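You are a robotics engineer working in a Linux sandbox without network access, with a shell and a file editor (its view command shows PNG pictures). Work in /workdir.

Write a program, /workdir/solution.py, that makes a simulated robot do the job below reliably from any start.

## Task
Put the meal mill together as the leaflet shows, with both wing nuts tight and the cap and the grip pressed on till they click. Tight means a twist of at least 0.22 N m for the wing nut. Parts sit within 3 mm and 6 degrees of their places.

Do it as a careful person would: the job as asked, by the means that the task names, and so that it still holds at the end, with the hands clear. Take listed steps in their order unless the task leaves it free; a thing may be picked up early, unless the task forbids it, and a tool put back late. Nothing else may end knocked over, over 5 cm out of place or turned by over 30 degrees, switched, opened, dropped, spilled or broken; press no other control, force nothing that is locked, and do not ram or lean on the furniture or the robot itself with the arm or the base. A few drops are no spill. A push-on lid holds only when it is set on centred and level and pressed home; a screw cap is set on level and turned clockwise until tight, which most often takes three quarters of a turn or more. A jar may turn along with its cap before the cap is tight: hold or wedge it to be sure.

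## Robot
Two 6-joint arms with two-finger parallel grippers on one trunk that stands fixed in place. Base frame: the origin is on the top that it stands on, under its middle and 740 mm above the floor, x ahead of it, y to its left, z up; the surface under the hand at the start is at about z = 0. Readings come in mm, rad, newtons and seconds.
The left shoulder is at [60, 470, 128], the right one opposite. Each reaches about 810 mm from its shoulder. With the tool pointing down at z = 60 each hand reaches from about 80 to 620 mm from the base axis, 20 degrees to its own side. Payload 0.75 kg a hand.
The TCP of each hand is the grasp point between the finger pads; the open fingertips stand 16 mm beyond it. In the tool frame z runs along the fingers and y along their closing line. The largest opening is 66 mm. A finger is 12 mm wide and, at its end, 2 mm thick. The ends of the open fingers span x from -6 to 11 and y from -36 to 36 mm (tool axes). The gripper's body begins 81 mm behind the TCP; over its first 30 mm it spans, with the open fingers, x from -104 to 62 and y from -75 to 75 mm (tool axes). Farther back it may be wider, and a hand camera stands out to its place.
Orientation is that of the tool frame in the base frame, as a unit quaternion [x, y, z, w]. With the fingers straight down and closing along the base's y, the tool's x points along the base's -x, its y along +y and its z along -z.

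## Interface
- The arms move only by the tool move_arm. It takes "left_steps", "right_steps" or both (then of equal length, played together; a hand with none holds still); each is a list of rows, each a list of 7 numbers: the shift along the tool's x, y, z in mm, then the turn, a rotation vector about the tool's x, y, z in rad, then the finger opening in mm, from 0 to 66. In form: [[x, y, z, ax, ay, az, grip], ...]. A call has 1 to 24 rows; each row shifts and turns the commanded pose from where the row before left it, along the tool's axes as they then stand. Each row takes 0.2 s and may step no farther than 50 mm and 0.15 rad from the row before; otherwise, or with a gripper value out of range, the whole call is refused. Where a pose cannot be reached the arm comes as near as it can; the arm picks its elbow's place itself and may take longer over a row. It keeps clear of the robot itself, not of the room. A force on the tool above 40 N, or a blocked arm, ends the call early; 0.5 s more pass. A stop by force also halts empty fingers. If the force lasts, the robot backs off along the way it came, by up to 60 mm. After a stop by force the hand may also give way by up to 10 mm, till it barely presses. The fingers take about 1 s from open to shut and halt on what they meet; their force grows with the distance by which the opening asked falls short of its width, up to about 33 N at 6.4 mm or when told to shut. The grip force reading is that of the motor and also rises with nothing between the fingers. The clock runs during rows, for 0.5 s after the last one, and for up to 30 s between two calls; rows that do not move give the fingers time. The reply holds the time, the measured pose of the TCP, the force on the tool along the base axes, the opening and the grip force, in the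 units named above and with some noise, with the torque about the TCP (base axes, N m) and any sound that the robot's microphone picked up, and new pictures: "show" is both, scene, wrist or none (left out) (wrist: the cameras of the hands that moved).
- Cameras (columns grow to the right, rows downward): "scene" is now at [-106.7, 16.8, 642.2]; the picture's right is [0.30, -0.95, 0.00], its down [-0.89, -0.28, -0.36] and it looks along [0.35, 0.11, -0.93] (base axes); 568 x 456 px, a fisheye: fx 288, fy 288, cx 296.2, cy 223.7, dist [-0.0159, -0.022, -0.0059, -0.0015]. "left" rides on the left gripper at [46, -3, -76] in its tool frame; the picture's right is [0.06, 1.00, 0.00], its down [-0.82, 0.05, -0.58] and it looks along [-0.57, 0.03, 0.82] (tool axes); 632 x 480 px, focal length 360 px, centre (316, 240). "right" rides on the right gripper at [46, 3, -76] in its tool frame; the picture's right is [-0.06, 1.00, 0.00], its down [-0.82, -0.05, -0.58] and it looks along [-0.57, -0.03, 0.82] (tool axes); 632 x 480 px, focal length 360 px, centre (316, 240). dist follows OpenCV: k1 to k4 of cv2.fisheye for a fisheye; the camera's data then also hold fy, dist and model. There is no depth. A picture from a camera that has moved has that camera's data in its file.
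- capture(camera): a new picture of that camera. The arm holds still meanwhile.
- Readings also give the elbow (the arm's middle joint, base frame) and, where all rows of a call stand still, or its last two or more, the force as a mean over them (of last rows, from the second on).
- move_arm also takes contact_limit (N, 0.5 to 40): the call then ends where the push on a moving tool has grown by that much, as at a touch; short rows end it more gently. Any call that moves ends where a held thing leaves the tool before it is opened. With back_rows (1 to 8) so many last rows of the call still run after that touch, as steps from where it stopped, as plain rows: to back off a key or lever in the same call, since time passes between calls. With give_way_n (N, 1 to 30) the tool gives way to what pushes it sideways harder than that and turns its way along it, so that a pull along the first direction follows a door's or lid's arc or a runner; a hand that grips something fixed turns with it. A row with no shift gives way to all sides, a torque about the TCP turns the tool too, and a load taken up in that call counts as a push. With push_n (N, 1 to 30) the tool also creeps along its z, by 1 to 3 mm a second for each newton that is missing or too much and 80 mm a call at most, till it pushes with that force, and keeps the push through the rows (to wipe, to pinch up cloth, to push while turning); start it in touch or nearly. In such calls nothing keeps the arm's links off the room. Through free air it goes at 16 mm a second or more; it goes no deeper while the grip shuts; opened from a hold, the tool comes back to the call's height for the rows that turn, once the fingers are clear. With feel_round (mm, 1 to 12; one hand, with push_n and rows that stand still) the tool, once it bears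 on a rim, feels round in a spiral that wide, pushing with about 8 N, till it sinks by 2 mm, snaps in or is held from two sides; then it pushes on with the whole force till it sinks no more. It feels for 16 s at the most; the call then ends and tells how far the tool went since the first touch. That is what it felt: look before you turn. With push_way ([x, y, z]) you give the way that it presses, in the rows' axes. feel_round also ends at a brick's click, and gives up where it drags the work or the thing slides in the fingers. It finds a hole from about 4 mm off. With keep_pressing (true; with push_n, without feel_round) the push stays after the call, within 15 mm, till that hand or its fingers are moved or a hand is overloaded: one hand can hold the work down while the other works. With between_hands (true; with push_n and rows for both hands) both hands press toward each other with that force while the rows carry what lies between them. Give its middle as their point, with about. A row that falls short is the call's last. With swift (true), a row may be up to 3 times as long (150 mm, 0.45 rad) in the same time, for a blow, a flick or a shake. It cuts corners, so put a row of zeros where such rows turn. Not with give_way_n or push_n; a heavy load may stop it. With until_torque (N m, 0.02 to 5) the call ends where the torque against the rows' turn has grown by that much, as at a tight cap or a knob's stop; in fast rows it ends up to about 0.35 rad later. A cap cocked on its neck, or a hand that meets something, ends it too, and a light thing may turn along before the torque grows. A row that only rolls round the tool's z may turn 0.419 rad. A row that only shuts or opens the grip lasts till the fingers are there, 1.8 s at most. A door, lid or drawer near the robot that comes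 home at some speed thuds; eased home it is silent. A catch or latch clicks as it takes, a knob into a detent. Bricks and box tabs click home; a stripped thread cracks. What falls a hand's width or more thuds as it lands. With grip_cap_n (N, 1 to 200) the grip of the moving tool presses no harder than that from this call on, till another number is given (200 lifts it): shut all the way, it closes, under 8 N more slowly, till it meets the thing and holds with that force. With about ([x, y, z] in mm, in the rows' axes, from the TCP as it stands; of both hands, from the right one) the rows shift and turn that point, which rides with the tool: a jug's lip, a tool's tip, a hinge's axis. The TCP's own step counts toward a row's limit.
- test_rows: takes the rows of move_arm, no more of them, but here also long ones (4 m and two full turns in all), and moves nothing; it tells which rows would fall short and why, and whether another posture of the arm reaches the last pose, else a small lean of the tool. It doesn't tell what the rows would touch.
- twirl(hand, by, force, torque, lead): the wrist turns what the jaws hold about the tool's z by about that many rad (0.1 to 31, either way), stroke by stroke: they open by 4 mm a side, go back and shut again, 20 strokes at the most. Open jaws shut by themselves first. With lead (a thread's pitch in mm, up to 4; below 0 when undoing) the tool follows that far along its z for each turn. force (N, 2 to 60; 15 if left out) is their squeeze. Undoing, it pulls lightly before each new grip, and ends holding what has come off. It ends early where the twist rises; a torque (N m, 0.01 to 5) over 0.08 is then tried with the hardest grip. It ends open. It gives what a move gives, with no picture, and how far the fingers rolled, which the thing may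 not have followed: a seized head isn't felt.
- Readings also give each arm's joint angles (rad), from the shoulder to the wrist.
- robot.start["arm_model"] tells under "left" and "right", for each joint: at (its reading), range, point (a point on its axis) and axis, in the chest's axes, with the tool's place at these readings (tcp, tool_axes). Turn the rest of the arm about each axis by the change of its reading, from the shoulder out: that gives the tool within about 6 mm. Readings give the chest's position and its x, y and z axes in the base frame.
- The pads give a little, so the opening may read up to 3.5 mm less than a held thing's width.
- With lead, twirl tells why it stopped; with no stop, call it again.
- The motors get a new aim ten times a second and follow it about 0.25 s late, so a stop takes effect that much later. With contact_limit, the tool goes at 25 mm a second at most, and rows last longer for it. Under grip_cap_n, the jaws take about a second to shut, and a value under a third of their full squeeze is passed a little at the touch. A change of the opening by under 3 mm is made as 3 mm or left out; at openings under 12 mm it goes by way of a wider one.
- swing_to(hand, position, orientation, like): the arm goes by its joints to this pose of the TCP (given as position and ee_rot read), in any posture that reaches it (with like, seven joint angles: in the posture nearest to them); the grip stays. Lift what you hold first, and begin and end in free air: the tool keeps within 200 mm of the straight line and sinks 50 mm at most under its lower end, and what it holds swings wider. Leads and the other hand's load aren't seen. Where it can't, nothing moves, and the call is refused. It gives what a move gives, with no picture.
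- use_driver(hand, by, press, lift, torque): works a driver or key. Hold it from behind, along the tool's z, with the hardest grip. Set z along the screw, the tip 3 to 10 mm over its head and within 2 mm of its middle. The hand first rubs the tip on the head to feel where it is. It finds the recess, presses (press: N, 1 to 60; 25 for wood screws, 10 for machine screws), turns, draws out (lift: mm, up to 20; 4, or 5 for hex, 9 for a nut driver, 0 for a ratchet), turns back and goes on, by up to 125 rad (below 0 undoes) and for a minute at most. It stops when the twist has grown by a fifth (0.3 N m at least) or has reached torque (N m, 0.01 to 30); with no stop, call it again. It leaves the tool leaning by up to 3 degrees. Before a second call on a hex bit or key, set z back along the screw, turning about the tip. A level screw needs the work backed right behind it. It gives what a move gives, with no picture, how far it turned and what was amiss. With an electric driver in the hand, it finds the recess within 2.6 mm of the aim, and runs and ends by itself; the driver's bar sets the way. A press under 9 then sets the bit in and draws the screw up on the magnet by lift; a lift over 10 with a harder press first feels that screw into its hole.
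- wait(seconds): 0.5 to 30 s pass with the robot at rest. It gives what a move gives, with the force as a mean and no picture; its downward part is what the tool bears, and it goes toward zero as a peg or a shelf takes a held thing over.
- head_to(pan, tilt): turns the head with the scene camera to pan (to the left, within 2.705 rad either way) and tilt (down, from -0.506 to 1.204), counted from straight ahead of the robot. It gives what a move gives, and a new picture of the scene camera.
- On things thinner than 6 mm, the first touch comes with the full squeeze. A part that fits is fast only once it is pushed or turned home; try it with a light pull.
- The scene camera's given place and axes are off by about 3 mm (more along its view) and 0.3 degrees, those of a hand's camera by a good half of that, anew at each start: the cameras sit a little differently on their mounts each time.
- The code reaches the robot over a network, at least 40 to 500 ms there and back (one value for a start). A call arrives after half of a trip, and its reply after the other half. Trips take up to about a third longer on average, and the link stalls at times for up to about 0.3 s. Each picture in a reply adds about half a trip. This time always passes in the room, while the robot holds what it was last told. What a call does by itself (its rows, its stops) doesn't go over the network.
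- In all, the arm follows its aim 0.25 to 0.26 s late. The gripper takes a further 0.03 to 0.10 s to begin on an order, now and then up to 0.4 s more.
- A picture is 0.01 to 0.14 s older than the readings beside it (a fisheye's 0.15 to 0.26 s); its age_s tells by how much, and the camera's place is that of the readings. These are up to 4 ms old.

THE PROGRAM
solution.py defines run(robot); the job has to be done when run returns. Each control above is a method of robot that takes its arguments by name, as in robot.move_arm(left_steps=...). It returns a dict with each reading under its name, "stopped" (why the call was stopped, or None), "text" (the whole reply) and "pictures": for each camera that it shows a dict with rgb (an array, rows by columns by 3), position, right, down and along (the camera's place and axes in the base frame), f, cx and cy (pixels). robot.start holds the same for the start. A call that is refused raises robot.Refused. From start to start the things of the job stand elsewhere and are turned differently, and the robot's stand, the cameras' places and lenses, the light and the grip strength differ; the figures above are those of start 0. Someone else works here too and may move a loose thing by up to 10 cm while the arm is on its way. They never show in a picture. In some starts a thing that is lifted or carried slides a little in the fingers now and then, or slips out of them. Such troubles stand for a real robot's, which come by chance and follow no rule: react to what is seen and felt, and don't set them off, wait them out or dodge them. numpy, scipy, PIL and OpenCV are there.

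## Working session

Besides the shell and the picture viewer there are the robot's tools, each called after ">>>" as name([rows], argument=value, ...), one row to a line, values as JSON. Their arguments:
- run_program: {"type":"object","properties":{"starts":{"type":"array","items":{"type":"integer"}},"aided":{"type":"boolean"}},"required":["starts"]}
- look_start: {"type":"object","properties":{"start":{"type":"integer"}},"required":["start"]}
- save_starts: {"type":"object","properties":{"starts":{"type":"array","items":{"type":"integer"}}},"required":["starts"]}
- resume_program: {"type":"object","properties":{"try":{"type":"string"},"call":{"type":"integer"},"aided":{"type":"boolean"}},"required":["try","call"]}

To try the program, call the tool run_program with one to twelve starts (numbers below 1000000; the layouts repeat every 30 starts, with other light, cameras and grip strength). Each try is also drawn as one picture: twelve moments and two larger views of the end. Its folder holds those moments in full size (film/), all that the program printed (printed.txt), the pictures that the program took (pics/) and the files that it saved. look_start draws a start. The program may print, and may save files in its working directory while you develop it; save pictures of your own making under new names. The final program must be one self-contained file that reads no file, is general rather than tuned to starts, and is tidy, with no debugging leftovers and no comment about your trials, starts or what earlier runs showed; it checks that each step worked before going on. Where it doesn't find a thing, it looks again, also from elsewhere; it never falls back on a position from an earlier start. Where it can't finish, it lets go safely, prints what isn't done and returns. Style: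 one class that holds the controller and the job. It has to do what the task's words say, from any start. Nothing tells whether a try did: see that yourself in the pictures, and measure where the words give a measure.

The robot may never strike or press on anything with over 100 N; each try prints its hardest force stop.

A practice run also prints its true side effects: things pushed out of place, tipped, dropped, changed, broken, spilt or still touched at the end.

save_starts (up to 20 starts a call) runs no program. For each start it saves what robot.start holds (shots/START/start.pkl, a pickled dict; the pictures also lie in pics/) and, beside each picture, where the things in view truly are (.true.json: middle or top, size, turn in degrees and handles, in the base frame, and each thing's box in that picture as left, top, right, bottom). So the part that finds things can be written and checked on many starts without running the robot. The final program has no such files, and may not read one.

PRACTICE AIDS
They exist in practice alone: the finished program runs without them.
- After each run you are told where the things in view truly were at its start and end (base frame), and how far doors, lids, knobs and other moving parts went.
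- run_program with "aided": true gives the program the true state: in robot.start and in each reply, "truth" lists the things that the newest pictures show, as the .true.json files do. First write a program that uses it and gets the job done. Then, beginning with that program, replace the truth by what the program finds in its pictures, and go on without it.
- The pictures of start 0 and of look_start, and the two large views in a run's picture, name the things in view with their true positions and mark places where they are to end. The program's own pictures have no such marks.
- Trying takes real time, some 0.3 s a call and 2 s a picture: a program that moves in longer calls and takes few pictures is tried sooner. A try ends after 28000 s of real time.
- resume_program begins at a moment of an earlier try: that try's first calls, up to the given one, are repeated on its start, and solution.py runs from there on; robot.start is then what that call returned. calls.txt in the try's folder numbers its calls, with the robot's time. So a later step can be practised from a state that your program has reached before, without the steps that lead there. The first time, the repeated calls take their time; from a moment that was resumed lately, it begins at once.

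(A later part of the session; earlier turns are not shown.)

```bash
cd /workdir && sed -n 1,380p src/g_work.py
```

```text
    # ---------------------------------------------------------------------- handling

    def track(self, hand):
        """Finds, in a picture by the hand's own camera, how its load lies in the fingers. Returns the view."""
        arm, tool, view = self.arms[hand], self.pose_at(hand), self.look(hand)
        load, sigma, pinch = arm.load, (1.5, 0.5, 1.5, 0.02, 0.06, 0.03), tool @ PINCH
        load.pose = tool @ arm.held
        screens = [joined(self.seated_parts())]
        improve([view], load, sigma, pinch, hops_for(load.kind, (0, 2.5), (2, 2.5), (4, 0.1)), screens)
        if load.fit < 0.6:
            find_slid([view], load, pinch, sigma, screens)
        arm.held = inv(tool) @ load.pose
        return view

    def check_hold(self, hand):
        """Looks how far the load has shifted in the fingers and, if that is much, notes its new place."""
        arm = self.arms[hand]
        held, kind = arm.held, arm.load.kind
        self.track(hand)
        moved = norm(placed(arm.held, kind.cloud) - placed(held, kind.cloud), axis=1).mean()
        self.report('   hold moved %.1f' % moved, arm.load, self.pose_at(hand) @ held)
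        if moved < 2 + kind.radius / 50:
            arm.held, arm.load.pose = held, self.pose_at(hand) @ held

    def side_views(self, hand, target, count):
        """Pictures of the work by the other hand, from sides well apart and clear of this hand's later poses."""
        arm, views = self.arms[hand], []
        own = unit(target - (self.pose_at(hand) @ arm.lens)[:3, 3])
        keep_off = [self.arm_cloud(hand, q) for q in self.joints_for(hand, np.array(arm.later)) if joint_room(q) > -0.5]

        def cost_of(rays):
            alike = sum((unit(rays[:, :2]) @ unit(view.pose[:2, 2])) ** 2 for view in views)
            return (4 * alike + (unit(rays) @ own) ** 2 + norm(rays, axis=1) / 150 + abs(unit(rays)[:, 2])
                    + self.random.uniform(0, 0.15, len(rays)))

        for _ in range(count):
            if self.face(OTHER[hand], target, 22, (180, 220, 270, 330), (8, 18, 30, 42), cost_of, keep_off, 90):
                views.append(self.look(OTHER[hand]))
        return views

    def seated_parts(self, *without):
        return [thing for thing in self.things if thing.seated and not any(thing is other for other in without)]

    def turning_parts(self):
        """What can turn and lean on the mill: the shaft, or later the crank, and then what rides on it."""
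        names = ('crank', 'grip') if self.is_seated('crank') else ('shaft', 'cone burr', 'worm', 'setting ring')
        return [thing for name in names for thing in self.all_named(name) if thing.seated]

    def move_turning(self, pose):
        """Notes a new pose of the first turning part, for those on it too."""
        parts = self.turning_parts()
        change = pose @ inv(parts[0].pose)
        for part in parts:
            part.pose = change @ part.pose

    def right_turning(self):
        """Takes the shaft to stand in the middle of its bearing and of the bridge, and the crank to hang on it."""
        for first in self.turning_parts()[:1]:
            foot = self.mill.pose @ STAGES[1].seat
            x, y, z = placed(inv(foot), self.named('bridge').pose[:3, 3]) if self.is_seated('bridge') else (0, 0, 1)
            pose = foot @ nudge([0, 0, 0, -y / z, x / z, 0]) @ rz(heading_of(inv(foot) @ first.pose))
            self.move_turning(pose @ CRANK_STAGE.seat @ DROOP if first.name == 'crank' else pose)

    def fit_turning(self, views, group, screens):
        """Fits the turning parts, joined as a group, to the views. Returns the freedom that they have."""
        if self.is_seated('crank'):
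            pivot, sigma, kind = group.pose, (0.5, 0.5, 0.7, 0.03, 0.03, 0.1), KINDS['crank']
            hub = shift(*pivot[:3, 3])
            group.pose = max(hub @ rz(np.arange(-0.9, 0.91, 0.03)) @ inv(hub) @ pivot,
                             key=lambda pose: match(views, kind, pose, 5))
            pivot, hops = group.pose, hops_for(kind, (3, 0.04), (4, 0.03), (5, 0.025))
        else:
            lean = 0.004 if self.is_seated('bush') else 0.03
            headings = [np.arctan2(*view.pose[1::-1, 2]) for view in views[1:] or views]
            leans = (lean, lean if abs(np.sin(headings[0] - headings[-1])) > 0.4 else 0.0007)
            pivot, sigma = shift(*placed(group.pose, (0, 0, 15))) @ rz(headings[0]), (0.1, 0.1, 0.5, *leans, 0.1)
            hops = hops_for(KINDS['shaft'], *((3 + i, size * leans[i]) for size in (1.5, 0.7) for i in (0, 1)))
        freedom = loose(group, sigma, pivot)
        improve(views, group, sigma, pivot, hops, screens)
        return freedom

    def sight(self, hand, focus, thing=None, sides=2):
        """Fits the cameras, the turning parts and one more thing to pictures of the mill near a point.

        The thing is the hand's load, or else a part that is given. Returns the views.
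        """
        arm = self.arms[hand]
        arm.trim = np.eye(4)
        if thing is None:
            thing, sigma, views = arm.load, (2, 2, 2, 0.03, 0.03, 0.02), [self.track(hand)]
        else:
            sigma = (3, 3, 0.3, 0.003, 0.003, 0.02) if thing.name == 'pan' else (1, 1, 3, 0.02, 0.02, 0.1)
            views = [self.look(hand)]
        views += self.side_views(hand, focus, sides)
        self.right_turning()
        given, turning = views[0].pose, self.turning_parts()
        riding = any(thing is part for part in turning)
        groups = [joined(self.seated_parts(thing, *turning))]
        groups += [joined([part for part in turning if part is not thing])] if turning else []
        freedoms = [loose(view, (1, 1, 1, 0.004, 0.004, 0.004), shift(*focus)) for view in views]
        refine(views, groups[:1], freedoms, (6, 4, 3, 2), [*groups[1:], thing], focus)
        if turning:
            freedoms.append(self.fit_turning(views, groups[1], [groups[0], *[thing] * (not riding)]))
            self.move_turning(groups[1].pose)
        if thing is arm.load:
            thing.pose = views[0].pose @ inv(given) @ thing.pose
        freedoms.append(loose(thing, sigma, shift(*middle_of(thing))))
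        improve(views, thing, sigma, freedoms[-1].pivot, hops_for(thing.kind, (0, 2.5), (1, 2.5), (2, 2.5)), groups)
        tool = views[0].pose @ inv(arm.lens)
        if thing is arm.load and thing.fit < 0.5 and find_slid(views[::-1], thing, tool @ PINCH, sigma, groups):
            arm.held, freedoms[-1] = inv(tool) @ thing.pose, loose(thing, sigma, shift(*middle_of(thing)))
        freedoms = [loose(free.item, free.sigma, free.pivot, free.pivot @ free.rest) for free in freedoms]
        refine(views, [*groups, thing], freedoms, (9, 6, 4, 3, 2, 2), focus=focus)
        if turning:
            pose = thing.pose
            self.move_turning(groups[1].pose)
            thing.pose, turning[0].fit = pose, groups[1].fit
        tool = thing.pose @ inv(arm.held) if thing is arm.load else views[0].pose @ inv(arm.lens)
        arm.trim = inv(self.pose_at(hand)) @ tool
        return views

    def grasp(self, thing, hand, grip):
        """Closes the hand, which stands before a part, on it. Returns whether it holds it."""
        arm, goal = self.arms[hand], thing.pose @ grip.pose
        self.straight(hand, goal @ shift(z=-12), 7)
        self.straight(hand, goal, 4)
        if self.error_from(hand, goal, goal[:3, 2]) > 1.5:
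            self.settle(hand, goal, goal[:3, 2], tolerance=1.2, tries=2)
        if grip.dip:
            self.open_to(hand, grip.width + 7)
            self.straight(hand, goal @ shift(z=grip.dip), 1.5, touching=True, onward=True)
            self.follow(hand, [arm.joints], touching=True)
        self.report('grasp', Record(pose=self.pose_at(hand)), goal)
        self.open_to(hand, 0)
        if abs(arm.opening + 1.5 - grip.width) > 3 + grip.width / 8:
            self.report('bad width %.1f' % arm.opening, thing, thing.pose)
            self.release(hand, grip)
            return False
        arm.held = inv(self.pose_at(hand)) @ thing.pose
        arm.held[1, 3] = inv(grip.pose)[1, 3]
        arm.load, arm.width = thing, arm.opening
        return True

    def pick(self, thing, move):
        """Takes a part up from where it rests. Returns whether the hand holds it."""
        hand, grip = move.hand, move.grip
        thing.pose = thing.pose @ move.turn
        self.park(OTHER[hand])
        poses = [thing.pose @ grip.pose @ shift(z=-back) for back in (0, 20, 32, grip.run_up)]
        openings = np.minimum(grip.width + np.array([32, 22, 14]), FULL_OPENING)
        gaps = [min(7, self.least_gap(hand, poses, self.fixtures([thing]), opening)) for opening in openings]
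        self.open_to(hand, next(opening for opening, room in zip(openings, gaps) if room > gaps[-1] - 0.3))
        if not self.travel(hand, self.joints_for(hand, poses[-1])):
            return False
        self.straight(hand, poses[2])
        view, before = self.look(hand), thing.pose
        locate([view], thing, [before], 4, (1.5, 1.5, 0.7, 0.004, 0.004, 0.03), level=False)
        self.report('pre-grasp', thing, before)
        if thing.score < 0.25:
            thing.pose = before
            self.straight(hand, poses[-1])
            return False
        move.origin = thing.pose
        if not self.grasp(thing, hand, grip):
            return False
        self.straight(hand, shift(z=35) @ self.pose_at(hand), 6)
        before = thing.pose
        self.track(hand)
        self.report('in hand', thing, before)
        slid = norm(middle_of(thing) - placed(before, thing.kind.middle))
        if thing.name != 'shaft' and thing.fit < 0.48 + 0.12 * (slid > 7) - 0.07 * self.doubts[thing.name]:
            self.doubts[thing.name] += 1
            self.lower(move, move.origin)
            return False
        return True

    def release(self, hand, grip):
        """Lets go and backs away."""
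        self.arms[hand].load = None
        self.open_to(hand, grip.width + 9)
        self.straight(hand, self.pose_at(hand) @ shift(z=15 - grip.run_up))

    def lower(self, move, place):
        """Lowers the load, which is over a resting pose, till it touches down, and lets go of it."""
        hand, arm = move.hand, self.arms[move.hand]
        thing, goal, usual = arm.load, place @ inv(arm.held), place @ move.grip.pose
        if thing.fit < 0.5 or not self.least_gap(hand, [shift(z=2) @ goal], self.fixtures([thing]), arm.width):
            lowest = [placed(pose, thing.kind.mesh.corners)[:, 2].min() for pose in (place, usual @ arm.held)]
            goal = shift(z=np.clip(lowest[0] - lowest[1], 0, 15)) @ usual
        self.straight(hand, shift(z=10) @ goal, 7)
        self.straight(hand, shift(z=-0.5) @ goal, 3, touching=True)
        self.report('set down', thing, place)
        self.release(hand, move.grip)
        thing.pose = place

    def set_down(self, move, place):
        """Carries the load to a resting pose and leaves it there. Returns whether it got there."""
        if not self.travel(move.hand, self.joints_for(move.hand, shift(z=40) @ place @ move.grip.pose)):
            return False
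        self.track(move.hand)
        self.lower(move, place)
        return True

    def put_away(self, move):
        """Sets the load down at a free spot, or else where it came from."""
        hand, thing, grip = move.hand, self.arms[move.hand].load, move.grip
        turns, points = rz(np.arange(thing.kind.order) * 2 * pi / thing.kind.order), self.fixtures([thing])
        places = np.concatenate([[move.origin], *(place @ turns for place in self.free_places(thing))])
        costs = self.first_costs(hand, (places @ grip.pose)[None], [grip], (0, 0, 40))[0] + (places[:, 2, 2] < 0.9)
        chosen = (places[i] for i in np.argsort(costs)[:200] if i and costs[i] < np.inf
                  and self.table_cost(hand, thing.kind, places[i], grip, points) < 1)
        if not any(self.set_down(move, place) for place in (*islice(chosen, 3), move.origin)):
            raise RuntimeError(f'there is no way to put the {thing.name} down')

    def shove(self, thing):
        """Pushes a small part that no grip can take a little way over the table, to where there is more room."""
        points, own = self.fixtures([thing]), placed(thing.pose, thing.kind.cloud).astype(np.float32)
        middle, level = middle_of(thing), own[:, 2].min()
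        near = cKDTree(points[abs(points[:, 2] - level - 44) < 40, :2])
        ways = sorted(circle(1, 0, 36), key=lambda way: -sum(near.query((own + far * way)[:, :2])[0].min()
                                                             for far in (15, 40)))
        for way, hand, lean, roll in product(ways, SIDE, (0, -16, 16, -32, 32), (0, -45, 45, 90)):
            x, y, _ = middle - (((middle - own) @ way).max() + 12) * way
            spots = np.array([-60 * DOWN, 0 * way, 50 * way]) + (x, y, level + 6.5)
            headings = np.arctan2(*(spots - SHOULDER[hand]).T[1::-1])
            poses = shift(*spots.T) @ pointing(headings, radians(lean)) @ rz(radians(roll)) @ shift(-3, 0, -16)
            if self.least_gap(hand, poses[:2], np.r_[points, own], 8) and self.least_gap(hand, poses[2:], points, 8):
                self.park(OTHER[hand])
                self.open_to(hand, 8)
                if self.travel(hand, self.joints_for(hand, poses[0])):
                    self.straight(hand, poses[1], 6)
                    self.straight(hand, poses[2], 2, touching=True)
                    self.straight(hand, shift(*(-6 * way - 50 * DOWN)) @ self.pose_at(hand), 6)
                    thing.pose = shift(*(40 * way)) @ thing.pose
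                return

    # ----------------------------------------------------------------------- fitting

    def before_seat(self, step, move, distance):
        """The pose of a part on its way, so far before its seat."""
        pose = self.seat_of(step) @ shift(*(-distance * step.seat[:3, :3].T @ step.way)) @ move.goal
        if step.name == 'bridge' and distance > 40:
            pose = shift(*(placed(self.named('shaft').pose, (0, 0, 196)) - self.mill.pose[:3, 3])[:2]) @ pose
        return pose

    def tool_for(self, step, move, distance):
        return self.before_seat(step, move, distance) @ inv(self.arms[move.hand].held)

    def ahead(self, step, move):
        """How far the load has still to go."""
        return (self.seat_of(step) - self.arms[move.hand].load.pose)[:3, 3] @ self.way_of(step)

    def advance(self, step, move, distance, stride):
        """Moves the load on along its way, a stride at a time, till it falls short. Returns whether it got there."""
        ahead = self.ahead(step, move)
        for target in np.linspace(ahead, distance, int(abs(ahead - distance) / stride) + 2)[1:]:
            self.straight(move.hand, self.tool_for(step, move, target), 2.5, touching=True, onward=True)
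            if self.ahead(step, move) - target > 4.5:
                return False
        return True

    def wiggle(self, step, move, radius):
        """Presses the load lightly on what stops it, while it circles and turns a little."""
        hand, share = move.hand, np.linspace(0, 1, 24)
        sway = radius * np.sin(pi * share) * [np.cos(6 * pi * share), np.sin(6 * pi * share)]
        poses = (self.before_seat(step, move, self.ahead(step, move) - 3.5) @ shift(*sway)
                 @ rz(step.slew * np.sin(2 * pi * share)) @ inv(self.arms[hand].held))
        path = self.joints_for(hand, poses)
        if joint_room(path).min() > -JOINT_SPARE:
            self.follow(hand, path, touching=True, onward=True)

    def astray(self, step, move):
        """How far the load's nose is beside its way."""
        offset = (self.arms[move.hand].load.pose - self.before_seat(step, move, self.ahead(step, move)))[:3]
        return norm(np.cross(offset @ np.append(step.nose, 1), self.way_of(step)))

    def has_room(self, step, move):
        """Whether the hand can get to the seat with the load as it lies in the fingers."""
        hand, arm = move.hand, self.arms[move.hand]
        tools = [self.tool_for(step, move, distance) for distance in (step.entry, step.gates[0], move.drop)]
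        path, points = self.joints_for(hand, np.array(tools)), self.fixtures([arm.load])
        return (joint_room(path).min() > -JOINT_SPARE
                and all(self.clearance(hand, q, points, arm.width, enough=2, laden=False) > -2 for q in path))

    def aim_at(self, step, move, gate):
        """Lines the load up, by sight, just before a gate. Returns whether that worked."""
        hand, way, arm = move.hand, self.way_of(step), self.arms[move.hand]
        for attempt in range(4):
            self.sight(hand, placed(self.before_seat(step, move, gate), step.nose))
            self.report('sighted', arm.load, self.before_seat(step, move, gate + 4))
            if gate != step.gates[0]:
                self.lead_shaft()
            if not self.has_room(step, move):
                return False
            fit = min(arm.load.fit, self.named('crank').fit if step.base == 'crank' else 1)
            error = self.error_from(hand, self.tool_for(step, move, self.ahead(step, move)))
            sure = error < 3 + attempt / 2 and fit > 0.5 - 0.08 * attempt
            miss = self.settle(hand, self.tool_for(step, move, gate + (4 if sure else 7)), way, 4.0)
            self.report('settled %.2f' % miss, arm.load, self.before_seat(step, move, gate + 4))
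            if sure:
                return True
        return False

    def lead_shaft(self):
        """Takes it that the part which is threaded on the loose shaft leads it upright."""
        if not self.is_seated('bush'):
            self.right_turning()

    def pass_gate(self, step, move, gate):
        """Leads the load through a gate, and from the last one on to its seat. Returns whether it got there."""
        hand, load, last = move.hand, self.arms[move.hand].load, gate == step.gates[-1]
        past = move.drop + step.click if last else gate - 9
        for attempt in range(4):
            if gate != step.gates[0] and not attempt:
                self.advance(step, move, gate + 3, 14)
            elif not self.aim_at(step, move, gate):
                break
            for wiggles in range(2):
                if wiggles:
                    self.wiggle(step, move, 1.5 + 0.5 * attempt)
                if self.advance(step, move, max(gate - 9, past - step.beyond), 5) and past < gate - 9:
                    self.advance(step, move, past - step.beyond, 10)
                self.check_hold(hand)
                short = self.ahead(step, move) - past
                self.report('gate %d/%d short %.1f' % (gate, wiggles, short), load, self.before_seat(step, move, gate))
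                if short < -5.5 or self.astray(step, move) > 6 or load.fit < 0.25:
                    break
                if short < (4 if past < gate - 9 else min(3, gate - 4 - past)):
                    self.lead_shaft()
                    return True
            back = max(8, gate + 6 - self.ahead(step, move))
            self.straight(hand, shift(*(-back * self.way_of(step))) @ self.pose_at(hand), 3, touching=True)
        return False

    def seat_error(self, step, move, thing, sides):
        """Finds a part that was let go on the mill. Returns how far it stands off its seat."""
        sigma, screens = (1, 1, 3, 0.02, 0.02, 0.1), self.seated_parts()
        thing.pose = self.before_seat(step, move, 0) @ step.rest
        views = self.sight(move.hand, middle_of(thing), thing, sides)
        best = thing.fit + 0.08, thing.fit, thing.pose
        for distance in range(0, int(step.gates[0]) + 8, 6) if thing.fit < 0.62 else ():
            thing.pose = self.before_seat(step, move, distance) @ step.rest
            if thing.kind.order in (2, 4) and thing.name != 'bridge':
                best_turn(views, thing)
            refine(views, [thing], [loose(thing, sigma)], (9, 5, 3, 2), screens)
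            best = max(best, (thing.fit, thing.fit, thing.pose), key=lambda trial: trial[0])
        _, thing.fit, thing.pose = best
        home = self.before_seat(step, move, 0) @ step.rest
        self.report('let go', thing, home)
        return max((home - thing.pose)[:3, 3] @ self.way_of(step), 25 * norm(np.cross(home[:3, 2], thing.pose[:3, 2])))

    def recover(self, thing):
        """Looks on the table for a part that was lost. Returns whether it is found."""
        self.forget(thing)
        for everywhere in (False, True, False, True):
            self.search(thing.name, everywhere)
            for other in self.all_named(thing.name):
                if not (other.seated or other.sure):
                    self.inspect(other)
            if thing.name not in self.missing() and all(other.sure for other in self.all_named(thing.name)):
                return True
        return False

    def insert(self, step, move):
        """Brings the load to its seat and lets go of it there. Returns whether it sits there."""
        hand, arm = move.hand, self.arms[move.hand]
        thing, first = arm.load, step.gates[0]
        entry = shift(z=30 * step.way[0]) @ self.tool_for(step, move, step.entry)
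        if not (self.has_room(step, move) and self.travel(hand, self.joints_for(hand, entry))):
            return False
        self.straight(hand, self.tool_for(step, move, step.entry))
        arm.later = [self.tool_for(step, move, distance) @ shift(z=-back)
                     for distance, back in ((step.entry, 0), (first, 0), (0, 0), (0, move.grip.run_up - 15))]
        if step.entry > first + 40:
            self.sight(hand, middle_of(thing), sides=1)
            self.report('entry', thing, self.before_seat(step, move, step.entry))
        self.straight(hand, self.tool_for(step, move, first + 11), 5)
        for _ in range(3):
            gates = [gate for gate in step.gates if gate < self.ahead(step, move) + 3] or step.gates[-1:]
```

```bash
cd /workdir && sed -n 381,719p src/g_work.py
```

```text
            try:
                if not (all(self.pass_gate(step, move, gate) for gate in gates) or step.click and self.clicked):
                    break
                if step.click:
                    self.push_home(hand, middle_of(thing), self.way_of(step), step.click + 6)
            except InterruptedError as slip:
                print(slip)
            self.release(hand, move.grip)
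            for sides in (1, 2):
                error = self.seat_error(step, move, thing, sides)
                if thing.fit > 0.55:
                    break
            home = error < max(2.2, move.drop - 1) + step.click
            if step.click and self.clicked:
                thing.fit, home = 1.0, True
            if thing.fit < 0.45 and self.recover(thing):
                return False
            if thing.fit < 0.45:
                if thing.fit < 0.25 or not home:
                    raise RuntimeError(f'the {thing.name} is lost')
                thing.pose = self.before_seat(step, move, 0) @ step.rest
                self.things.append(thing)
            if home:
                thing.seated = True
                return True
            self.open_to(hand, move.grip.width + 12)
            if not self.grasp(thing, hand, move.grip):
                return False
        self.straight(hand, self.tool_for(step, move, step.entry), 5, touching=True)
        self.straight(hand, entry)
        return False

    # --------------------------------------------------------------------- fastening

    def stand_over(self, thing, base, spot, opening, tip=0.0):
        """Brings the fingertips, as upright as can be, over a part on the mill and to a spot in the frame of base.

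        The point of the fingertips that is meant lies at x = tip. Returns the hand that stands there, or None.
        """
        point = placed(base.pose, spot)
        for lean, hand in product(range(0, 41, 2), sorted(SIDE, key=lambda hand: norm(SHOULDER[hand] - point))):
            axes = pointing(np.arctan2(*(point - SHOULDER[hand])[1::-1]), radians(lean)) @ shift(-tip, 0, -16)
            poses = shift(*point) @ shift(z=np.array([0, 32])) @ axes
            if joint_room(self.joints_for(hand, poses)).min() > 0.04:
                break
        else:
            return None
        self.park(OTHER[hand])
        self.arms[hand].order = FULL_OPENING
        if not self.travel(hand, self.joints_for(hand, poses[1])):
            return None
        self.arms[hand].later = [pose @ rz(roll) for pose in poses for roll in np.linspace(-2.8, 2.8, 9)]
        self.sight(hand, point, thing)
        self.open_to(hand, opening)
        goal = shift(*placed(base.pose, spot)) @ axes
        miss = self.settle(hand, goal, tolerance=0.8)
        self.report('over lean %d miss %.1f' % (lean, miss), Record(pose=self.pose_at(hand)), goal)
        if miss > 2.5:
            self.stand_back(hand)
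            return None
        return hand

    def stand_back(self, hand):
        self.straight(hand, shift(z=32) @ self.pose_at(hand))
        self.open_to(hand, FULL_OPENING)

    def rolled(self, hand):
        """The angle of the last joint, clockwise from above."""
        return SIDE[hand] * self.arms[hand].joints[5]

    def roll(self, hand, angle, pace=0.14, ease=0.0, **options):
        """Turns the last joint to an angle. Returns whether it got there.

        The other joints are meanwhile taken back towards their stance, by the share ease.
        """
        arm = self.arms[hand]
        first = backward(hand, arm.aim)
        change = np.append(ease * (arm.stance - arm.joints)[:5].clip(-0.02, 0.02), SIDE[hand] * angle - first[5])
        path = np.linspace(first, first + change, int(abs(change).max() / pace) + 2)[1:]
        return self.send(hand, forward(hand, path), **options)

    def twist(self, hand):
        """The torque with which the work resists a clockwise turn."""
        return -np.dot(self.reply[hand + '_moment'], forward(hand, self.arms[hand].joints)[:3, 2])

    def find_wings(self, hand, nut):
        """Finds how a nut under the hand is turned. Returns the roll at which the fingers fit between its wings."""
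        seen = Record(**vars(nut))
        locate([self.look(hand)], seen, nut.pose @ rz(np.arange(0, pi, 0.15)), 3, (1, 1, 1.5, 0.01, 0.01, 0.1),
               level=False)
        self.report('wings', seen, nut.pose)
        if seen.fit > 0.35:
            self.note_turn(nut, pi / 2 - (heading_of(inv(nut.pose) @ seen.pose) + pi / 2) % pi)
        x, y = (inv(self.pose_at(hand)) @ nut.pose)[:2, 1]
        return (self.rolled(hand) + np.arctan2(y, x) + ROLL_RANGE) % pi - ROLL_RANGE

    def note_turn(self, nut, turn):
        """Notes that a nut has gone on down its thread by this angle."""
        nut.pose, nut.turned = nut.pose @ rz(-turn), nut.turned + turn
        nut.pose[2, 3] = max(BRIDGE_TOP, nut.pose[2, 3] - THREAD_PITCH * turn / (2 * pi))

    def stroke(self, hand, last):
        """Rolls the hand on to an angle, in small steps where the twist rises. Returns the twists felt in those."""
        twists = []
        for _ in range(3):
            if self.roll(hand, last, 0.07, until_torque=0.16):
                break
            for angle in np.arange(self.rolled(hand), last + 0.1, 0.025)[:24]:
                self.roll(hand, angle)
                twists.append(self.twist(hand))
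                if is_tight(twists):
                    return twists
        return twists

    def screw(self, nut, most):
        """Runs a wing nut down its post, with the fingers as a fork between its wings.

        Returns whether it is tight, or has been turned by the angle most.
        """
        side = np.sign(placed(inv(self.mill.pose), nut.pose[:3, 3])[1])
        hand = self.stand_over(nut, self.mill, (0, side * POST, BRIDGE_TOP + 6.5), 50)
        if not hand:
            return False
        arm, twists = self.arms[hand], []
        arm.stance = arm.goal
        for _ in range(20):
            first = self.find_wings(hand, nut)
            self.roll(hand, first, ease=0.7)
            self.open_to(hand, 22)
            if arm.opening < 25:
                twists += self.stroke(hand, min(ROLL_RANGE - 0.1, first + FORK_PLAY + most - nut.turned + 0.2))
                self.note_turn(nut, max(0.0, self.rolled(hand) - first - FORK_PLAY))
                self.report('stroke %.2f..%.2f twist %.2f %s turns %.2f' % (first, self.rolled(hand), self.twist(hand), np.round(twists, 2), nut.turned / 2 / pi), Record(pose=self.pose_at(hand)), self.pose_at(hand, np.append(arm.stance[:5], arm.joints[5])))
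                self.roll(hand, self.rolled(hand) - 0.3)
            self.open_to(hand, 50)
            self.peek(hand, nut)
            if is_tight(twists) or nut.turned > most:
                break
        self.stand_back(hand)
        views = self.sight(hand, middle_of(nut), nut, 1)
        locate(views, nut, nut.pose @ rz(np.arange(0, pi, 0.15)), 4, (0.5, 0.5, 3, 0.02, 0.02, 0.1), level=False)
        self.report('nut %.1f over its bottom' % (nut.pose[2, 3] - BRIDGE_TOP), nut, nut.pose)
        return (is_tight(twists) or nut.turned > most) and nut.pose[2, 3] < BRIDGE_TOP + 3.5

    def fasten(self, nut):
        """Screws a wing nut on. The first stays a little loose till the second is tight, to keep the bridge level."""
        nut.turned = 0.0
        others = [other for other in self.all_named(nut.name) if other.seated and other is not nut]
        if not others:
            self.screw(nut, SNUG_TURN)
        elif not all(any(self.screw(each, np.inf) for _ in range(3)) for each in (nut, *others)):
            raise RuntimeError('a wing nut does not get tight')

    def push_home(self, hand, point, way, travel):
        """Pushes along way with a point of the hand, harder step by step, till there is a click.

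        The joints are aimed off by as much as they give under each force, so that the push is a
        straight one. It ends where the hand has gone farther than travel.
        """
        arm, start = self.arms[hand], self.pose_at(hand)
        force = felt = depth = 0.0
        while not self.clicked and force < 60 and depth < travel:
            force += 3.0 if felt < 35 else 12.0
            joints = self.joints_for(hand, shift(*(depth * way)) @ start)
            give = bending(hand, joints + arm.offsets, point + depth * way, force * way)
            if np.isnan(give).any():
                break
            moved = self.send(hand, [forward(hand, joints + arm.lag + give + JOINT_FRICTION * (give / 0.01).clip(-1, 1))])
            felt, depth = -np.dot(self.reply[hand + '_wrist_force'], way), (self.pose_at(hand) - start)[:3, 3] @ way
            self.report('push %.0f %s' % (force, np.round(self.reply[hand + '_wrist_force'])), Record(pose=self.pose_at(hand)), start)
            if not moved or norm(np.cross((self.pose_at(hand) - start)[:3, 3], way)) > 7:
                break
        arm.way = np.zeros(6)
        self.follow(hand, [arm.joints] * 2, touching=True)

    def press(self, step, thing):
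        """Pushes on the top of a part with the closed fingers. Returns whether it has clicked."""
        top = thing.kind.mesh.corners[:, 2].max()
        hand = self.stand_over(thing, thing, (0, 0, top + 3), 0, 7.5)
        if hand:
            way = self.way_of(step)
            self.straight(hand, shift(*(4 * way)) @ self.pose_at(hand), 2, touching=True, onward=True)
            self.push_home(hand, placed(thing.pose, (0, 0, top)), way, step.click + 6)
            self.stand_back(hand)
            self.seat_error(step, Record(hand=hand, goal=np.eye(4)), thing, 1)
            self.peek(hand, thing)
        return self.clicked

    def square_crank(self):
        """Turns the crank by its grip till it lies along the bridge, as in the leaflet."""
        grip, axis = self.named('grip'), self.mill.pose
        for _ in range(3):
            hand = abs(placed(inv(axis), middle_of(grip))[0]) > 2.5 and self.stand_over(grip, grip, (0, 0, 40), 48, 3.6)
            if not hand:
                break
            x, y, _ = placed(inv(axis), middle_of(grip))
            turns = axis @ rz(np.linspace(0, np.arctan2(-x, -y), int(abs(x) / 2) + 2)) @ inv(axis)
            path = self.joints_for(hand, turns @ self.pose_at(hand))
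            if joint_room(path).min() > -JOINT_SPARE:
                self.open_to(hand, 0)
                self.follow(hand, path, touching=True, onward=True)
                self.open_to(hand, 48)
                self.move_turning(turns[-1] @ self.named('crank').pose)
            self.stand_back(hand)
            self.sight(hand, middle_of(grip), grip, 1)
            self.report('squared from %.1f to %.1f' % (x, placed(inv(axis), middle_of(grip))[0]), grip, grip.pose)

    def check_pan(self):
        """Looks whether the pan, which lies loose in the mill, is still home, and pushes it back if not."""
        step, pan = STAGES[0], self.named('pan')
        seat, points = self.seat_of(step), self.fixtures([pan])
        ways = sorted(((self.seat_cost(hand, step, seat, grip, points)[0] + grip.cost, hand, grip) for hand in SIDE
                       for grip in pan.kind.grips if grip.pose[1, 3] < -25), key=lambda way: way[0])
        for _, hand, grip in [way for way in ways if way[0] < np.inf][:3]:
            arm, move = self.arms[hand], Record(hand=hand, grip=grip, goal=np.eye(4))
            arm.order, arm.later = grip.width + 14, [seat @ grip.pose]
            self.park(OTHER[hand])
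            if self.travel(hand, self.joints_for(hand, pan.pose @ grip.pose @ shift(z=15 - grip.run_up))):
                pan.seated = False
                error = self.seat_error(step, move, pan, 1)
                pan.seated = True
                if error < 2 or pan.fit < 0.45:
                    break
                if self.grasp(pan, hand, grip):
                    with suppress(InterruptedError):
                        self.advance(step, move, -step.beyond, 5)
                    self.release(hand, grip)
        pan.pose, self.jolted = seat, False

    # ----------------------------------------------------------------------- the job

    def fetch(self, step):
        """A loose part for a stage, just seen from near."""
        side, searches = np.sign(step.seat[1, 3]), 0
        for _ in range(12):
            spare = [thing for thing in self.all_named(step.name) if not thing.seated]
            if not spare:
                self.search(step.name, searches % 2 == 1)
                searches += 1
                continue
            thing = max(spare, key=lambda thing: side * thing.pose[1, 3])
            if self.inspect(thing):
                return thing
        raise RuntimeError(f'the {step.name} is not to be found')

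    def handle(self, thing, step=None, depth=0):
        """Makes one move with a part, or with one that is in its way.

        Returns whether the part has come to its seat or, without a stage, to a free spot.
        """
        move = self.plan(thing, step)
        if move is None:
            blocker = self.blocker(thing, step) if depth < 2 else None
            if blocker is not None and self.inspect(blocker):
                self.handle(blocker, None, depth + 1)
            elif blocker is None and thing.kind.radius < 45:
                self.shove(thing)
            return False
        arm = self.arms[move.hand]
        arm.move = move
        try:
            if self.pick(thing, move):
                if self.insert(step, move) if move.final else self.set_down(move, move.goal):
                    return move.final or not step
                if arm.load is not None:
                    self.put_away(move)
            self.failures.append((move.hand, id(move.grip)))
        except InterruptedError as slip:
            print(slip)
            self.stand_back(move.hand)
            self.recover(thing)
        return False

    def make_room(self):
        """Moves the parts that are in the way to free spots."""
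        for _ in range(10):
            misplaced = self.misplaced()
            if not misplaced:
                break
            thing = misplaced[self.random.integers(len(misplaced))]
            if self.inspect(thing):
                self.handle(thing)
            elif thing.name in self.missing():
                self.search(thing.name, False)

    def fit_part(self, step):
        """Does one stage of the leaflet, or raises a RuntimeError."""
        self.clicked = False
        for _ in range(16):
            if self.jolted and self.is_seated('pan'):
                self.check_pan()
            thing = self.fetch(step)
            if self.handle(thing, step):
                break
        else:
            raise RuntimeError(f'the {step.name} does not go into its place')
        if step.name == 'wing nut':
            self.fasten(thing)
        if step.click and not (self.clicked or any(self.press(step, thing) for _ in range(3))):
            raise RuntimeError(f'the {step.name} does not click')

    def prepare(self):
        """Calibrates the arms and finds all things."""
        if not self.find_mill():
            raise RuntimeError('the mill is not in sight')
        for hand in SIDE:
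            self.park(hand)
        self.find_clutter()
        self.find(self.survey(self.calibrate()), ['block', 'board', *self.missing()])
        if self.missing():
            self.search(None, True)

    def clear_hands(self):
        """Puts down what a hand still holds, and takes both arms away from the mill."""
        for hand, arm in self.arms.items():
            with suppress(RuntimeError, InterruptedError, self.robot.Refused):
                if arm.load is not None:
                    self.put_away(arm.move)
                self.park(hand)

    def run(self):
        """Does the job, or as much of it as can be done in order."""
        to_do = list(STAGES)
        try:
            self.prepare()
            self.make_room()
            while to_do:
                self.fit_part(to_do[0])
                del to_do[0]
            self.square_crank()
            print('The meal mill is put together.')
        except Exception as trouble:
            print(f'Stopped: {trouble}. Not done:', ', '.join(step.name for step in to_do) or 'setting the crank straight')
        if self.mill:
            self.clear_hands()


def run(robot):
    Assembler(robot).run()
```

```bash
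cd /workdir && cat src/e_look.py
```

```text
    # ----------------------------------------------------------------------- looking

    def look(self, camera):
        """Takes a picture and gives it its true pose, its edges and its colours."""
        picture = self.listen(self.robot.capture(camera=camera))['pictures'][camera]
        image = cv2.GaussianBlur(100 * picture['rgb'].astype(np.uint16), (0, 0), 0.7)
        view = Record(camera=camera, image=image, focal=picture['f'], dist=picture.get('dist'),
                      centre=np.array([picture['cx'], picture['cy']]) - 0.5, pose=camera_pose(picture), screens=[])
        if camera in SIDE:
            arm = self.arms[camera]
            view.joints, view.pose = arm.joints, self.pose_at(camera) @ arm.lens
            view.screens.append(facing(solid(*fingers(arm.opening, 0.9)), inv(arm.lens)))
        view.screens += [facing(self.arm_mesh(hand), inv(view.pose)) for hand in SIDE if hand != camera]
        self.digest(view)
        return view

    def digest(self, view):
        view.clear = np.ones(view.image.shape[:2], np.uint8)
        for screen in view.screens:
            view.clear *= 1 - silhouette(view, screen)
        view.edges = edge_map(view.image) * view.clear[..., None]
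        spots = self.shown(view, view.pose, WORK_AREA + (self.mill.pose[:3, 3] if self.mill else (300, 0, 0)))[1]
        if len(spots) > 15 or view.camera not in self.table_colour:
            self.table_colour[view.camera] = np.median(view.image[spots[:, 1], spots[:, 0]], axis=0)
        view.colours = colour_maps(view.image, view.clear, self.table_colour[view.camera])

    @staticmethod
    def shown(view, pose, points, border=4):
        """Which points this view's camera would show from a pose, and their pixels."""
        seen = placed(inv(pose), points)
        pixels = np.round(project(view, seen).clip(-9, 9999)).astype(int)
        shown = (seen[:, 2] > 1) & in_picture(view, pixels, border)
        shown[shown] = view.clear[pixels[shown, 1], pixels[shown, 0]] > 0
        return shown, pixels[shown]

    def viewpoints(self, hand, target, distances, elevations, rolls=(0,), turn=15):
        """The joint positions at which the hand's camera looks at a point."""
        distance, elevation, heading, roll = np.array(
            list(product(distances, elevations, range(0, 360, turn), rolls)), float).T
        tools = pointing(radians(heading), radians(55 - elevation)) @ rz(radians(roll))
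        cameras = tools @ self.arms[hand].lens
        tools[:, :3, 3] = target - cameras[:, :3, 3] - cameras[:, :3, 2] * distance[:, None]
        joints = self.joints_for(hand, tools)
        return joints[joint_room(joints) > 0.05]

    def face(self, hand, target, radius, distances, elevations, cost_of, keep_off=(), floor=50.0):
        """Takes the hand's camera to a clear view of a point. cost_of judges the lines of sight."""
        arm = self.arms[hand]
        choices = self.viewpoints(hand, target, distances, elevations)
        eyes = (self.pose_at(hand, choices) @ arm.lens)[:, :3, 3]
        costs = cost_of(target - eyes) + norm((choices - arm.joints) * JOINT_LEVER, axis=1) / 1800
        points = np.concatenate([self.obstacles(hand), *keep_off])
        around = points[norm(points - target, axis=1) > radius] - target
        tries = 3
        for i in np.argsort(costs):
            ray = unit(eyes[i] - target)
            ahead = around[(around @ ray > 0) & (around @ ray < norm(eyes[i] - target))]
            if (tries and norm(np.cross(ahead, ray), axis=1).min(initial=99) > 9
                    and self.clearance(hand, choices[i], points, FULL_OPENING, floor, 22) >= 22):
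                arm.order, tries = FULL_OPENING, tries - 1
                if self.travel(hand, choices[i]):
                    return True
        return False

    # ------------------------------------------------------------------- calibrating

    def find_mill(self):
        """Finds the mill's body, the largest red thing, with the head's camera."""
        kind = KINDS['mill']
        for pan, tilt in ((0.0, 1.1), (0.3, 0.95), (-0.3, 0.95)):
            self.note(self.robot.head_to(pan=pan, tilt=tilt))
            view = self.look('scene')
            spots = ground(view, np.dstack(np.indices(view.clear.shape)[::-1]), 40)
            red = (view.colours['red'] > 127) & (abs(spots - (375, 0, 40)) < (275, 450, 1)).all(2)
            count, _, sizes, centres = cv2.connectedComponentsWithStats(
                cv2.morphologyEx(red.astype(np.uint8), cv2.MORPH_OPEN, np.ones((5, 5))))
            if count > 1:
                x, y, _ = ground(view, centres[1 + sizes[1:, cv2.CC_STAT_AREA].argmax()], 45)
                mill = Record(name='mill', kind=kind, seated=True)
                starts = [shift(x, y) @ rz(radians(yaw)) for yaw in range(-40, 41, 10)]
                locate([view], mill, starts, 30, (10, 10, 0, 0, 0, 0.2))
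                if mill.score > 0.4:
                    self.mill = mill
                    self.things.append(mill)
                    return True
        return False

    def find_clutter(self):
        """Finds the tall things at the back of the table, which the arms have to keep off."""
        view = self.look('scene')
        spots = list(product(range(400, 800, 90), range(-630, 631, 90)))
        for name, yaws in (('leaflet', range(-45, 46, 15)), ('tin', [0])):
            thing = Record(name=name, kind=KINDS[name], seated=False)
            starts = [shift(x, y) @ rz(radians(yaw)) for x, y in spots for yaw in yaws]
            locate([view], thing, starts, 60, (20, 20, 0, 0, 0, 0.2), keep=5)
            if thing.score > 0.25:
                self.things.append(thing)

    def fit_lens(self, hand, views):
        """Finds where the camera truly sits on the hand, from the open fingers in its pictures."""
        arm, steps = self.arms[hand], []
        for view in views:
            seen = Record(**{**vars(view), 'pose': arm.given_lens, 'screens': [], 'edges': edge_map(view.image)})
            tips = Record(kind=Record(mesh=solid(*fingers(FULL_OPENING, 0, FINGER)), colour=None), pose=np.eye(4))
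            offset, _ = best_shift(seen, tips.kind, tips.pose, 20)
            free = loose(seen, (2, 2, 2, 0.003, 0.003, 0.003), seen.pose)
            free.step[:2] = -offset * 100 / seen.focal
            seen.pose = seen.pose @ nudge(free.step)
            refine([seen], [tips], [free], (10, 6, 4, 3, 2, 2))
            steps.append(free.step)
        arm.lens = arm.given_lens @ nudge(np.median(steps, axis=0))

    def sight_mill(self, view, reach):
        """Finds the mill in a hand's picture and keeps that for the calibration."""
        mill = self.mill
        offset, _ = best_shift(view, mill.kind, mill.pose, reach)
        view.pose = view.pose @ nudge([0, 0, 0, offset[1] / view.focal, -offset[0] / view.focal, 0])
        refine([view], [mill], [loose(view, (30, 30, 30, 0.2, 0.2, 0.2), mill.pose @ shift(z=70))],
               (14, 10, 7, 5, 3, 2, 2))
        if mill.fit > 0.4 and mill.count > 300:
            self.sightings.append((view.camera, view.joints, inv(view.pose) @ mill.pose))

    def fit_arms(self):
        """Finds the joint offsets, the hands' mounts and the mill's pose that suit all sightings."""
        first, middle = self.mill.pose, shift(z=70)

        def apply(x):
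            self.mill.pose = shift(x[0], x[1]) @ first @ rz(x[2] / 300)
            for (hand, arm), (offsets, mount, base) in zip(self.arms.items(), x[3:].reshape(2, 3, 6)):
                shoulder = shift(*SHOULDER[hand])
                arm.offsets, arm.mount = offsets / 150, nudge(mount / (3, 3, 3, 1000, 1000, 1000))
                arm.base = shoulder @ nudge(base / (5, 5, 5, 1500, 1500, 1500)) @ inv(shoulder)

        def residuals(x):
            apply(x)
            errors = np.array([inv(self.mill.pose @ middle) @ self.pose_at(hand, joints) @ self.arms[hand].lens
                               @ seen @ middle for hand, joints, seen in self.sightings])
            return np.r_[(step_of(errors) * (1, 1, 1, 120, 120, 120)).ravel(), 0.06 * x]

        result = least_squares(residuals, np.zeros(39), loss='soft_l1')
        apply(result.x)
        return result.fun[:-39].reshape(-1, 6)

    def tour(self, hand, goals):
        """Takes a picture from each of some joint positions high over the table."""
        arm, goals, views = self.arms[hand], list(goals), []
        while goals:
            goal = goals.pop(int(norm((goals - arm.joints) * JOINT_LEVER, axis=1).argmin()))
            if self.travel(hand, goal, 35):
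                views.append(self.look(hand))
        self.park(hand)
        return views

    def calibrate(self):
        """Shows the mill to each hand's camera from widely different postures. Returns the views."""
        views = []
        for hand in SIDE:
            points, choices = self.obstacles(hand), []
            for distance in range(280, 700, 50):
                if len(choices) < 120 or distance < 450:
                    choices += [q for q in self.viewpoints(hand, placed(self.mill.pose, (0, 0, 70)), [distance],
                                                           range(15, 90, 8), (-30, 0, 30))
                                if self.clearance(hand, q, points, floor=225) >= 36]
            choices, chosen = np.array(choices), [self.arms[hand].joints]
            for _ in range(9):
                chosen.append(choices[norm(choices[:, None] - chosen, axis=2).min(1).argmax()])
            own = self.tour(hand, chosen[1:])
            for view in own:
                self.sight_mill(view, 60)
            self.fit_lens(hand, own)
            self.arms[hand].view = Record(**{key: vars(own[0])[key] for key in ('image', 'clear', 'focal', 'centre', 'dist')})
            views += own
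        for again in (True, False):
            self.misfit = self.fit_arms()
            self.sightings = []
            for view in views:
                view.pose = self.pose_at(view.camera, view.joints) @ self.arms[view.camera].lens
                if again:
                    self.sight_mill(view, 12)
        return views

    # ----------------------------------------------------------------- finding things

    def covered(self, view, pose, spots):
        """Which spots this view's camera would show well from a pose."""
        rays = pose[:3, 3] - spots
        return self.shown(view, pose, spots, 30)[0] & (norm(rays, axis=1) < 560) & (unit(rays)[:, 2] > 0.7)

    def survey(self, views):
        """Adds views from above till they show each spot of the work area twice."""
        spots = placed(self.mill.pose, WORK_AREA)
        for hand in SIDE:
            own = spots[:, 1] * SIDE[hand] < 20
            points = self.obstacles(hand)
            choices = np.concatenate([self.viewpoints(hand, spot, (400,), (65, 85), turn=45)
                                      for spot in spots[own][::5]])
            cover = np.array([self.covered(self.arms[hand].view, pose, spots) & own
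                              for pose in self.pose_at(hand, choices) @ self.arms[hand].lens])
            need, goals = 2.0 - sum((self.covered(view, view.pose, spots) for view in views), 0 * spots[:, 0]), []
            while len(goals) < 9:
                gains = cover @ need.clip(0, 2) ** 2 * self.random.uniform(0.9, 1.0, len(cover))
                best = gains.argmax()
                if gains[best] < 12:
                    break
                if self.clearance(hand, choices[best], points, floor=215) >= 36:
                    goals.append(choices[best])
                    need -= cover[best]
                cover[norm(choices - choices[best], axis=1) < 0.25] = False
            views += self.tour(hand, goals)
        self.floor = 0.0
        return views

    def levels_at(self, name, point):
        """The heights at which a thing of this name could rest near a point."""
        levels = {0.0, 12.0} if name == 'bridge' else {0.0}
        for thing in self.things:
            if thing.name in SHELVES and name not in SHELVES:
                *size, level = SHELVES[thing.name]
                if (abs(placed(inv(thing.pose), point)[:2]) < np.add(size, 8)).all():
                    levels.add(level)
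        return levels

    def fitted(self, views, name, middle, reach, slack=0.0):
        """A thing of this name for each way in which it can rest near a point, fitted to the views."""
        kind, trials, lean = KINDS[name], [], 0.002
        groups = [resting_poses(kind, *middle[:2], level, int(np.clip(300 / kind.radius, 4, 18)), [rest])
                  for level in self.levels_at(name, middle) for rest in kind.rests]
        if name == 'shaft' and middle[2] > 60:
            upright = Record(kind=kind, pose=shift(*middle[:2], 6))
            groups, lean = [[pose @ rz(yaw) for pose in leaning_poses(upright, (9,)) for yaw in (0, 0.5, 1.0)]], 0.02
        for starts in groups:
            trials.append(Record(name=name, kind=kind, seated=False, sure=False))
            trials[-1].views = locate(views, trials[-1], starts, reach, (5, 5, 0.3, lean, lean, 0.2),
                                      keep=2 + 3 * (lean > 0.01), slack=slack)
        return trials

    def weigh(self, views, name, middle):
        """A thing of this name near a point, placed and scored by the views that show it best."""
        radius = KINDS[name].radius
        ring = (middle + circle(min(radius * 0.6, 40), 0, 8))[None]
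        merits = [sample(view, view.open, ring).mean() ** 2 * scale_at(view, middle)
                  * unit(view.pose[:3, 3] - middle)[2] for view in views]
        views = [views[i] for i in np.argsort(merits)[:-5:-1] if merits[i] > 0.3 * max(merits)]
        leads = []
        for thing in self.fitted(views[:1], name, middle, 6 + radius / (2 if name == 'pan' else 4)) if views else ():
            doubt = 0.12 * sum(n == name and norm(spot - middle_of(thing)) < 15 for n, spot in self.misses)
            doubt += 0.15 * (name == 'shaft' and middle[2] < 60)
            doubt -= 0.1 * any(radius < 25 and norm(middle_of(t) - middle) < 100 for t in self.all_named('board'))
            del thing.views
            leads.append(Record(name=name, thing=thing, views=views, doubt=doubt,
                                score=match(views, thing.kind, thing.pose, 3) - doubt))
        return max(leads, key=lambda lead: lead.score, default=Record(name=name, score=0.0))

    def find(self, views, names, faintest=0.2):
        """Finds things of these names in the views and adds them to the known ones."""
        low, high = placed(self.mill.pose, WORK_AREA).min(0) - 60, placed(self.mill.pose, WORK_AREA).max(0) + 60
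        cells = np.dstack(np.meshgrid(*(np.arange(low[i], high[i], CELL) for i in (0, 1)), indexing='ij'))
        for view in views:
            view.open = view.clear * ~cover(view, Record(kind=Record(mesh=FEET), pose=np.eye(4)))
            for thing in self.things:
                if thing.name not in SHELVES or thing is self.mill:
                    view.open *= ~cover(view, thing, 10)
                    explain(view, thing)
        names = list(names)
        for shelves, least in ((True, 0.2), (False, 0.4), (False, faintest)):
            leads = self.leads(views, [name for name in names if (name in SHELVES) == shelves], cells)
            while True:
                lead = max((t for t in leads if t.name in names and t.score > least),
                           key=lambda t: t.score, default=None)
                if lead is None:
                    break
                thing, before = lead.thing, lead.score
                lead.score = thing.score = match(lead.views, thing.kind, thing.pose, 3) - lead.doubt
                if lead.score > before - 0.01:
                    self.adopt(thing, views)
                    names.remove(thing.name)
                    lead.score = 0.0

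    def leads(self, views, names, cells):
        """Things of these names, weighed at the spots where their colours show."""
        votes, leads = {}, []
        for name in dict.fromkeys(names):
            kind = KINDS[name]
            heights = (40,) if name == 'hopper' else (12, 30) if kind.radius < 25 else (12,)
            colour = 'steel' if name == 'pan' else kind.colour
            for z in heights:
                if (colour, z) not in votes:
                    votes[colour, z] = colour_vote(views, colour, np.insert(cells, 2, z, axis=2))
            spots = likely_spots(kind, [votes[colour, z] for z in heights], cells, 7)
            if name == 'shaft':
                spots[:0] = [placed(t.pose, (0, y, 104)) for t in self.all_named('block') for y in (-30, 30)]
            for number, spot in enumerate(spots):
                leads.append(self.weigh(views, name, spot))
                if kind.radius > 60 and number and max(t.score for t in leads if t.name == name) > 0.42:
                    break
        return leads

    def adopt(self, thing, views):
        """Adds a thing to the known ones, so that nothing else is seen in its place."""
        self.things.append(thing)
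        for view in views:
            if thing.name not in SHELVES:
                explain(view, thing)
            else:
                view.colours['brown'] *= ~cover(view, thing)
        if thing.name == 'bridge' and thing.pose[2, 3] > 6 and not self.all_named('rest'):
            self.things.append(Record(name='rest', kind=KINDS['rest'], seated=False, pose=shift(z=-12) @ thing.pose))

    def all_named(self, name):
        return [thing for thing in self.things if thing.name == name]

    def is_seated(self, name):
        return any(thing.seated for thing in self.all_named(name))

    def missing(self):
        """The names of the parts that have not been found."""
        names = [step.name for step in STAGES]
        for thing in self.things:
            if thing.name in names:
                names.remove(thing.name)
        return names

    def forget(self, thing):
        """Drops a part that is no longer where it was, and notes that place."""
        self.things = [other for other in self.things if other is not thing]
        self.misses.append((thing.name, middle_of(thing)))

    def views_of(self, middle, radius, distance, elevation, count=1, earlier=()):
        """Pictures of a point on the table, from as many sides."""
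        views = list(earlier)

        def cost_of(rays):
            steep = abs(np.degrees(np.arcsin(unit(rays)[:, 2])) + elevation) / 40
            alike = sum((unit(rays) @ view.pose[:3, 2] - 0.7).clip(0, 1) * 8 for view in views)
            return steep + alike + norm(rays, axis=1) / 150 + self.random.uniform(0, 0.1, len(rays))

        for _ in range(count):
            for hand in sorted(SIDE, key=lambda hand: norm(SHOULDER[hand] - middle)):
                self.park(OTHER[hand])
                if self.face(hand, middle, radius, distance + np.array([0, 40, 90]), (42, 54, 64, 75, 85), cost_of):
                    views.append(self.look(hand))
                    break
        return views

    def search(self, name, everywhere):
        """Looks for a lost part around where it was last, or on the whole table."""
        spots = [spot for missed, spot in self.misses if missed == name]
        if everywhere or not spots:
            for hand in SIDE:
                self.park(hand)
                self.open_to(hand, FULL_OPENING)
            views = self.survey([])
        else:
            views = self.views_of(spots[-1] * (1, 1, 0), 90, 340, 78, 3)
        self.find(views, self.missing(), 0.13)

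    def recognise(self, views, names, middle, reach):
        """The thing, of any of these names, that close views show near a point. The first name is likeliest."""
        best = max((trial for name, way in product(names, (1, -1))
                    for trial in self.fitted(views[::way], name, middle, reach, SLACK)),
                   key=lambda trial: trial.score + 0.02 * (trial.name == names[0]))
        if best.kind.order in (2, 4) and abs(best.pose[2, 2]) > 0.9:
            best_turn(best.views, best)
            locate(views, best, [best.pose], 1, (2, 2, 0.5, 0.002, 0.002, 0.05), slack=SLACK)
        if 0.2 < best.score < 0.55 and best.name != 'shaft':
            leaning = Record(**vars(best))
            locate(views, leaning, leaning_poses(best), 5, (5, 5, 3, 0.1, 0.1, 0.2), keep=5, slack=SLACK)
            best = leaning if leaning.score > best.score + 0.1 else best
        del best.views
        return best

    def inspect(self, thing):
        """Looks closely at a loose part, and finds out what it is and how it rests.

        Returns whether it is the part that it was taken for.
        """
        name, kind, middle, views = thing.name, thing.kind, middle_of(thing), []
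        for elevation in (62, 62) if name == 'shaft' else (75, 45):
            views = self.views_of(middle, kind.radius + 12, 130 + kind.radius * 1.3, elevation, earlier=views)
        if not views:
            if not thing.sure:
                self.forget(thing)
            return False
        doubted = self.missing() + [t.name for t in self.things if t.kind.grips and not t.sure]
        rivals = {other for other in doubted if other != name and KINDS[other].colour == kind.colour
                  and 0.6 < KINDS[other].radius / kind.radius < 1.6 and kind.radius < 45 and not thing.sure}
        for reach in np.array([12, 36]) + kind.radius / 4:
            best = self.recognise(views, [name, *sorted(rivals)], middle, reach)
            if best.score > 0.35:
                break
        known = [t for t in self.loose_parts(thing) if norm(middle_of(t) - middle_of(best)) < 8]
        if best.score < 0.35 or any(t.sure or t.name == best.name for t in known):
            self.forget(thing)
            return False
        if best.name != name and best.name not in self.missing():
            double = min((t for t in self.all_named(best.name) if not t.sure), key=lambda t: t.score)
            double.name, double.kind = name, kind
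        vars(thing).update(vars(best), sure=True)
        return best.name == name
```

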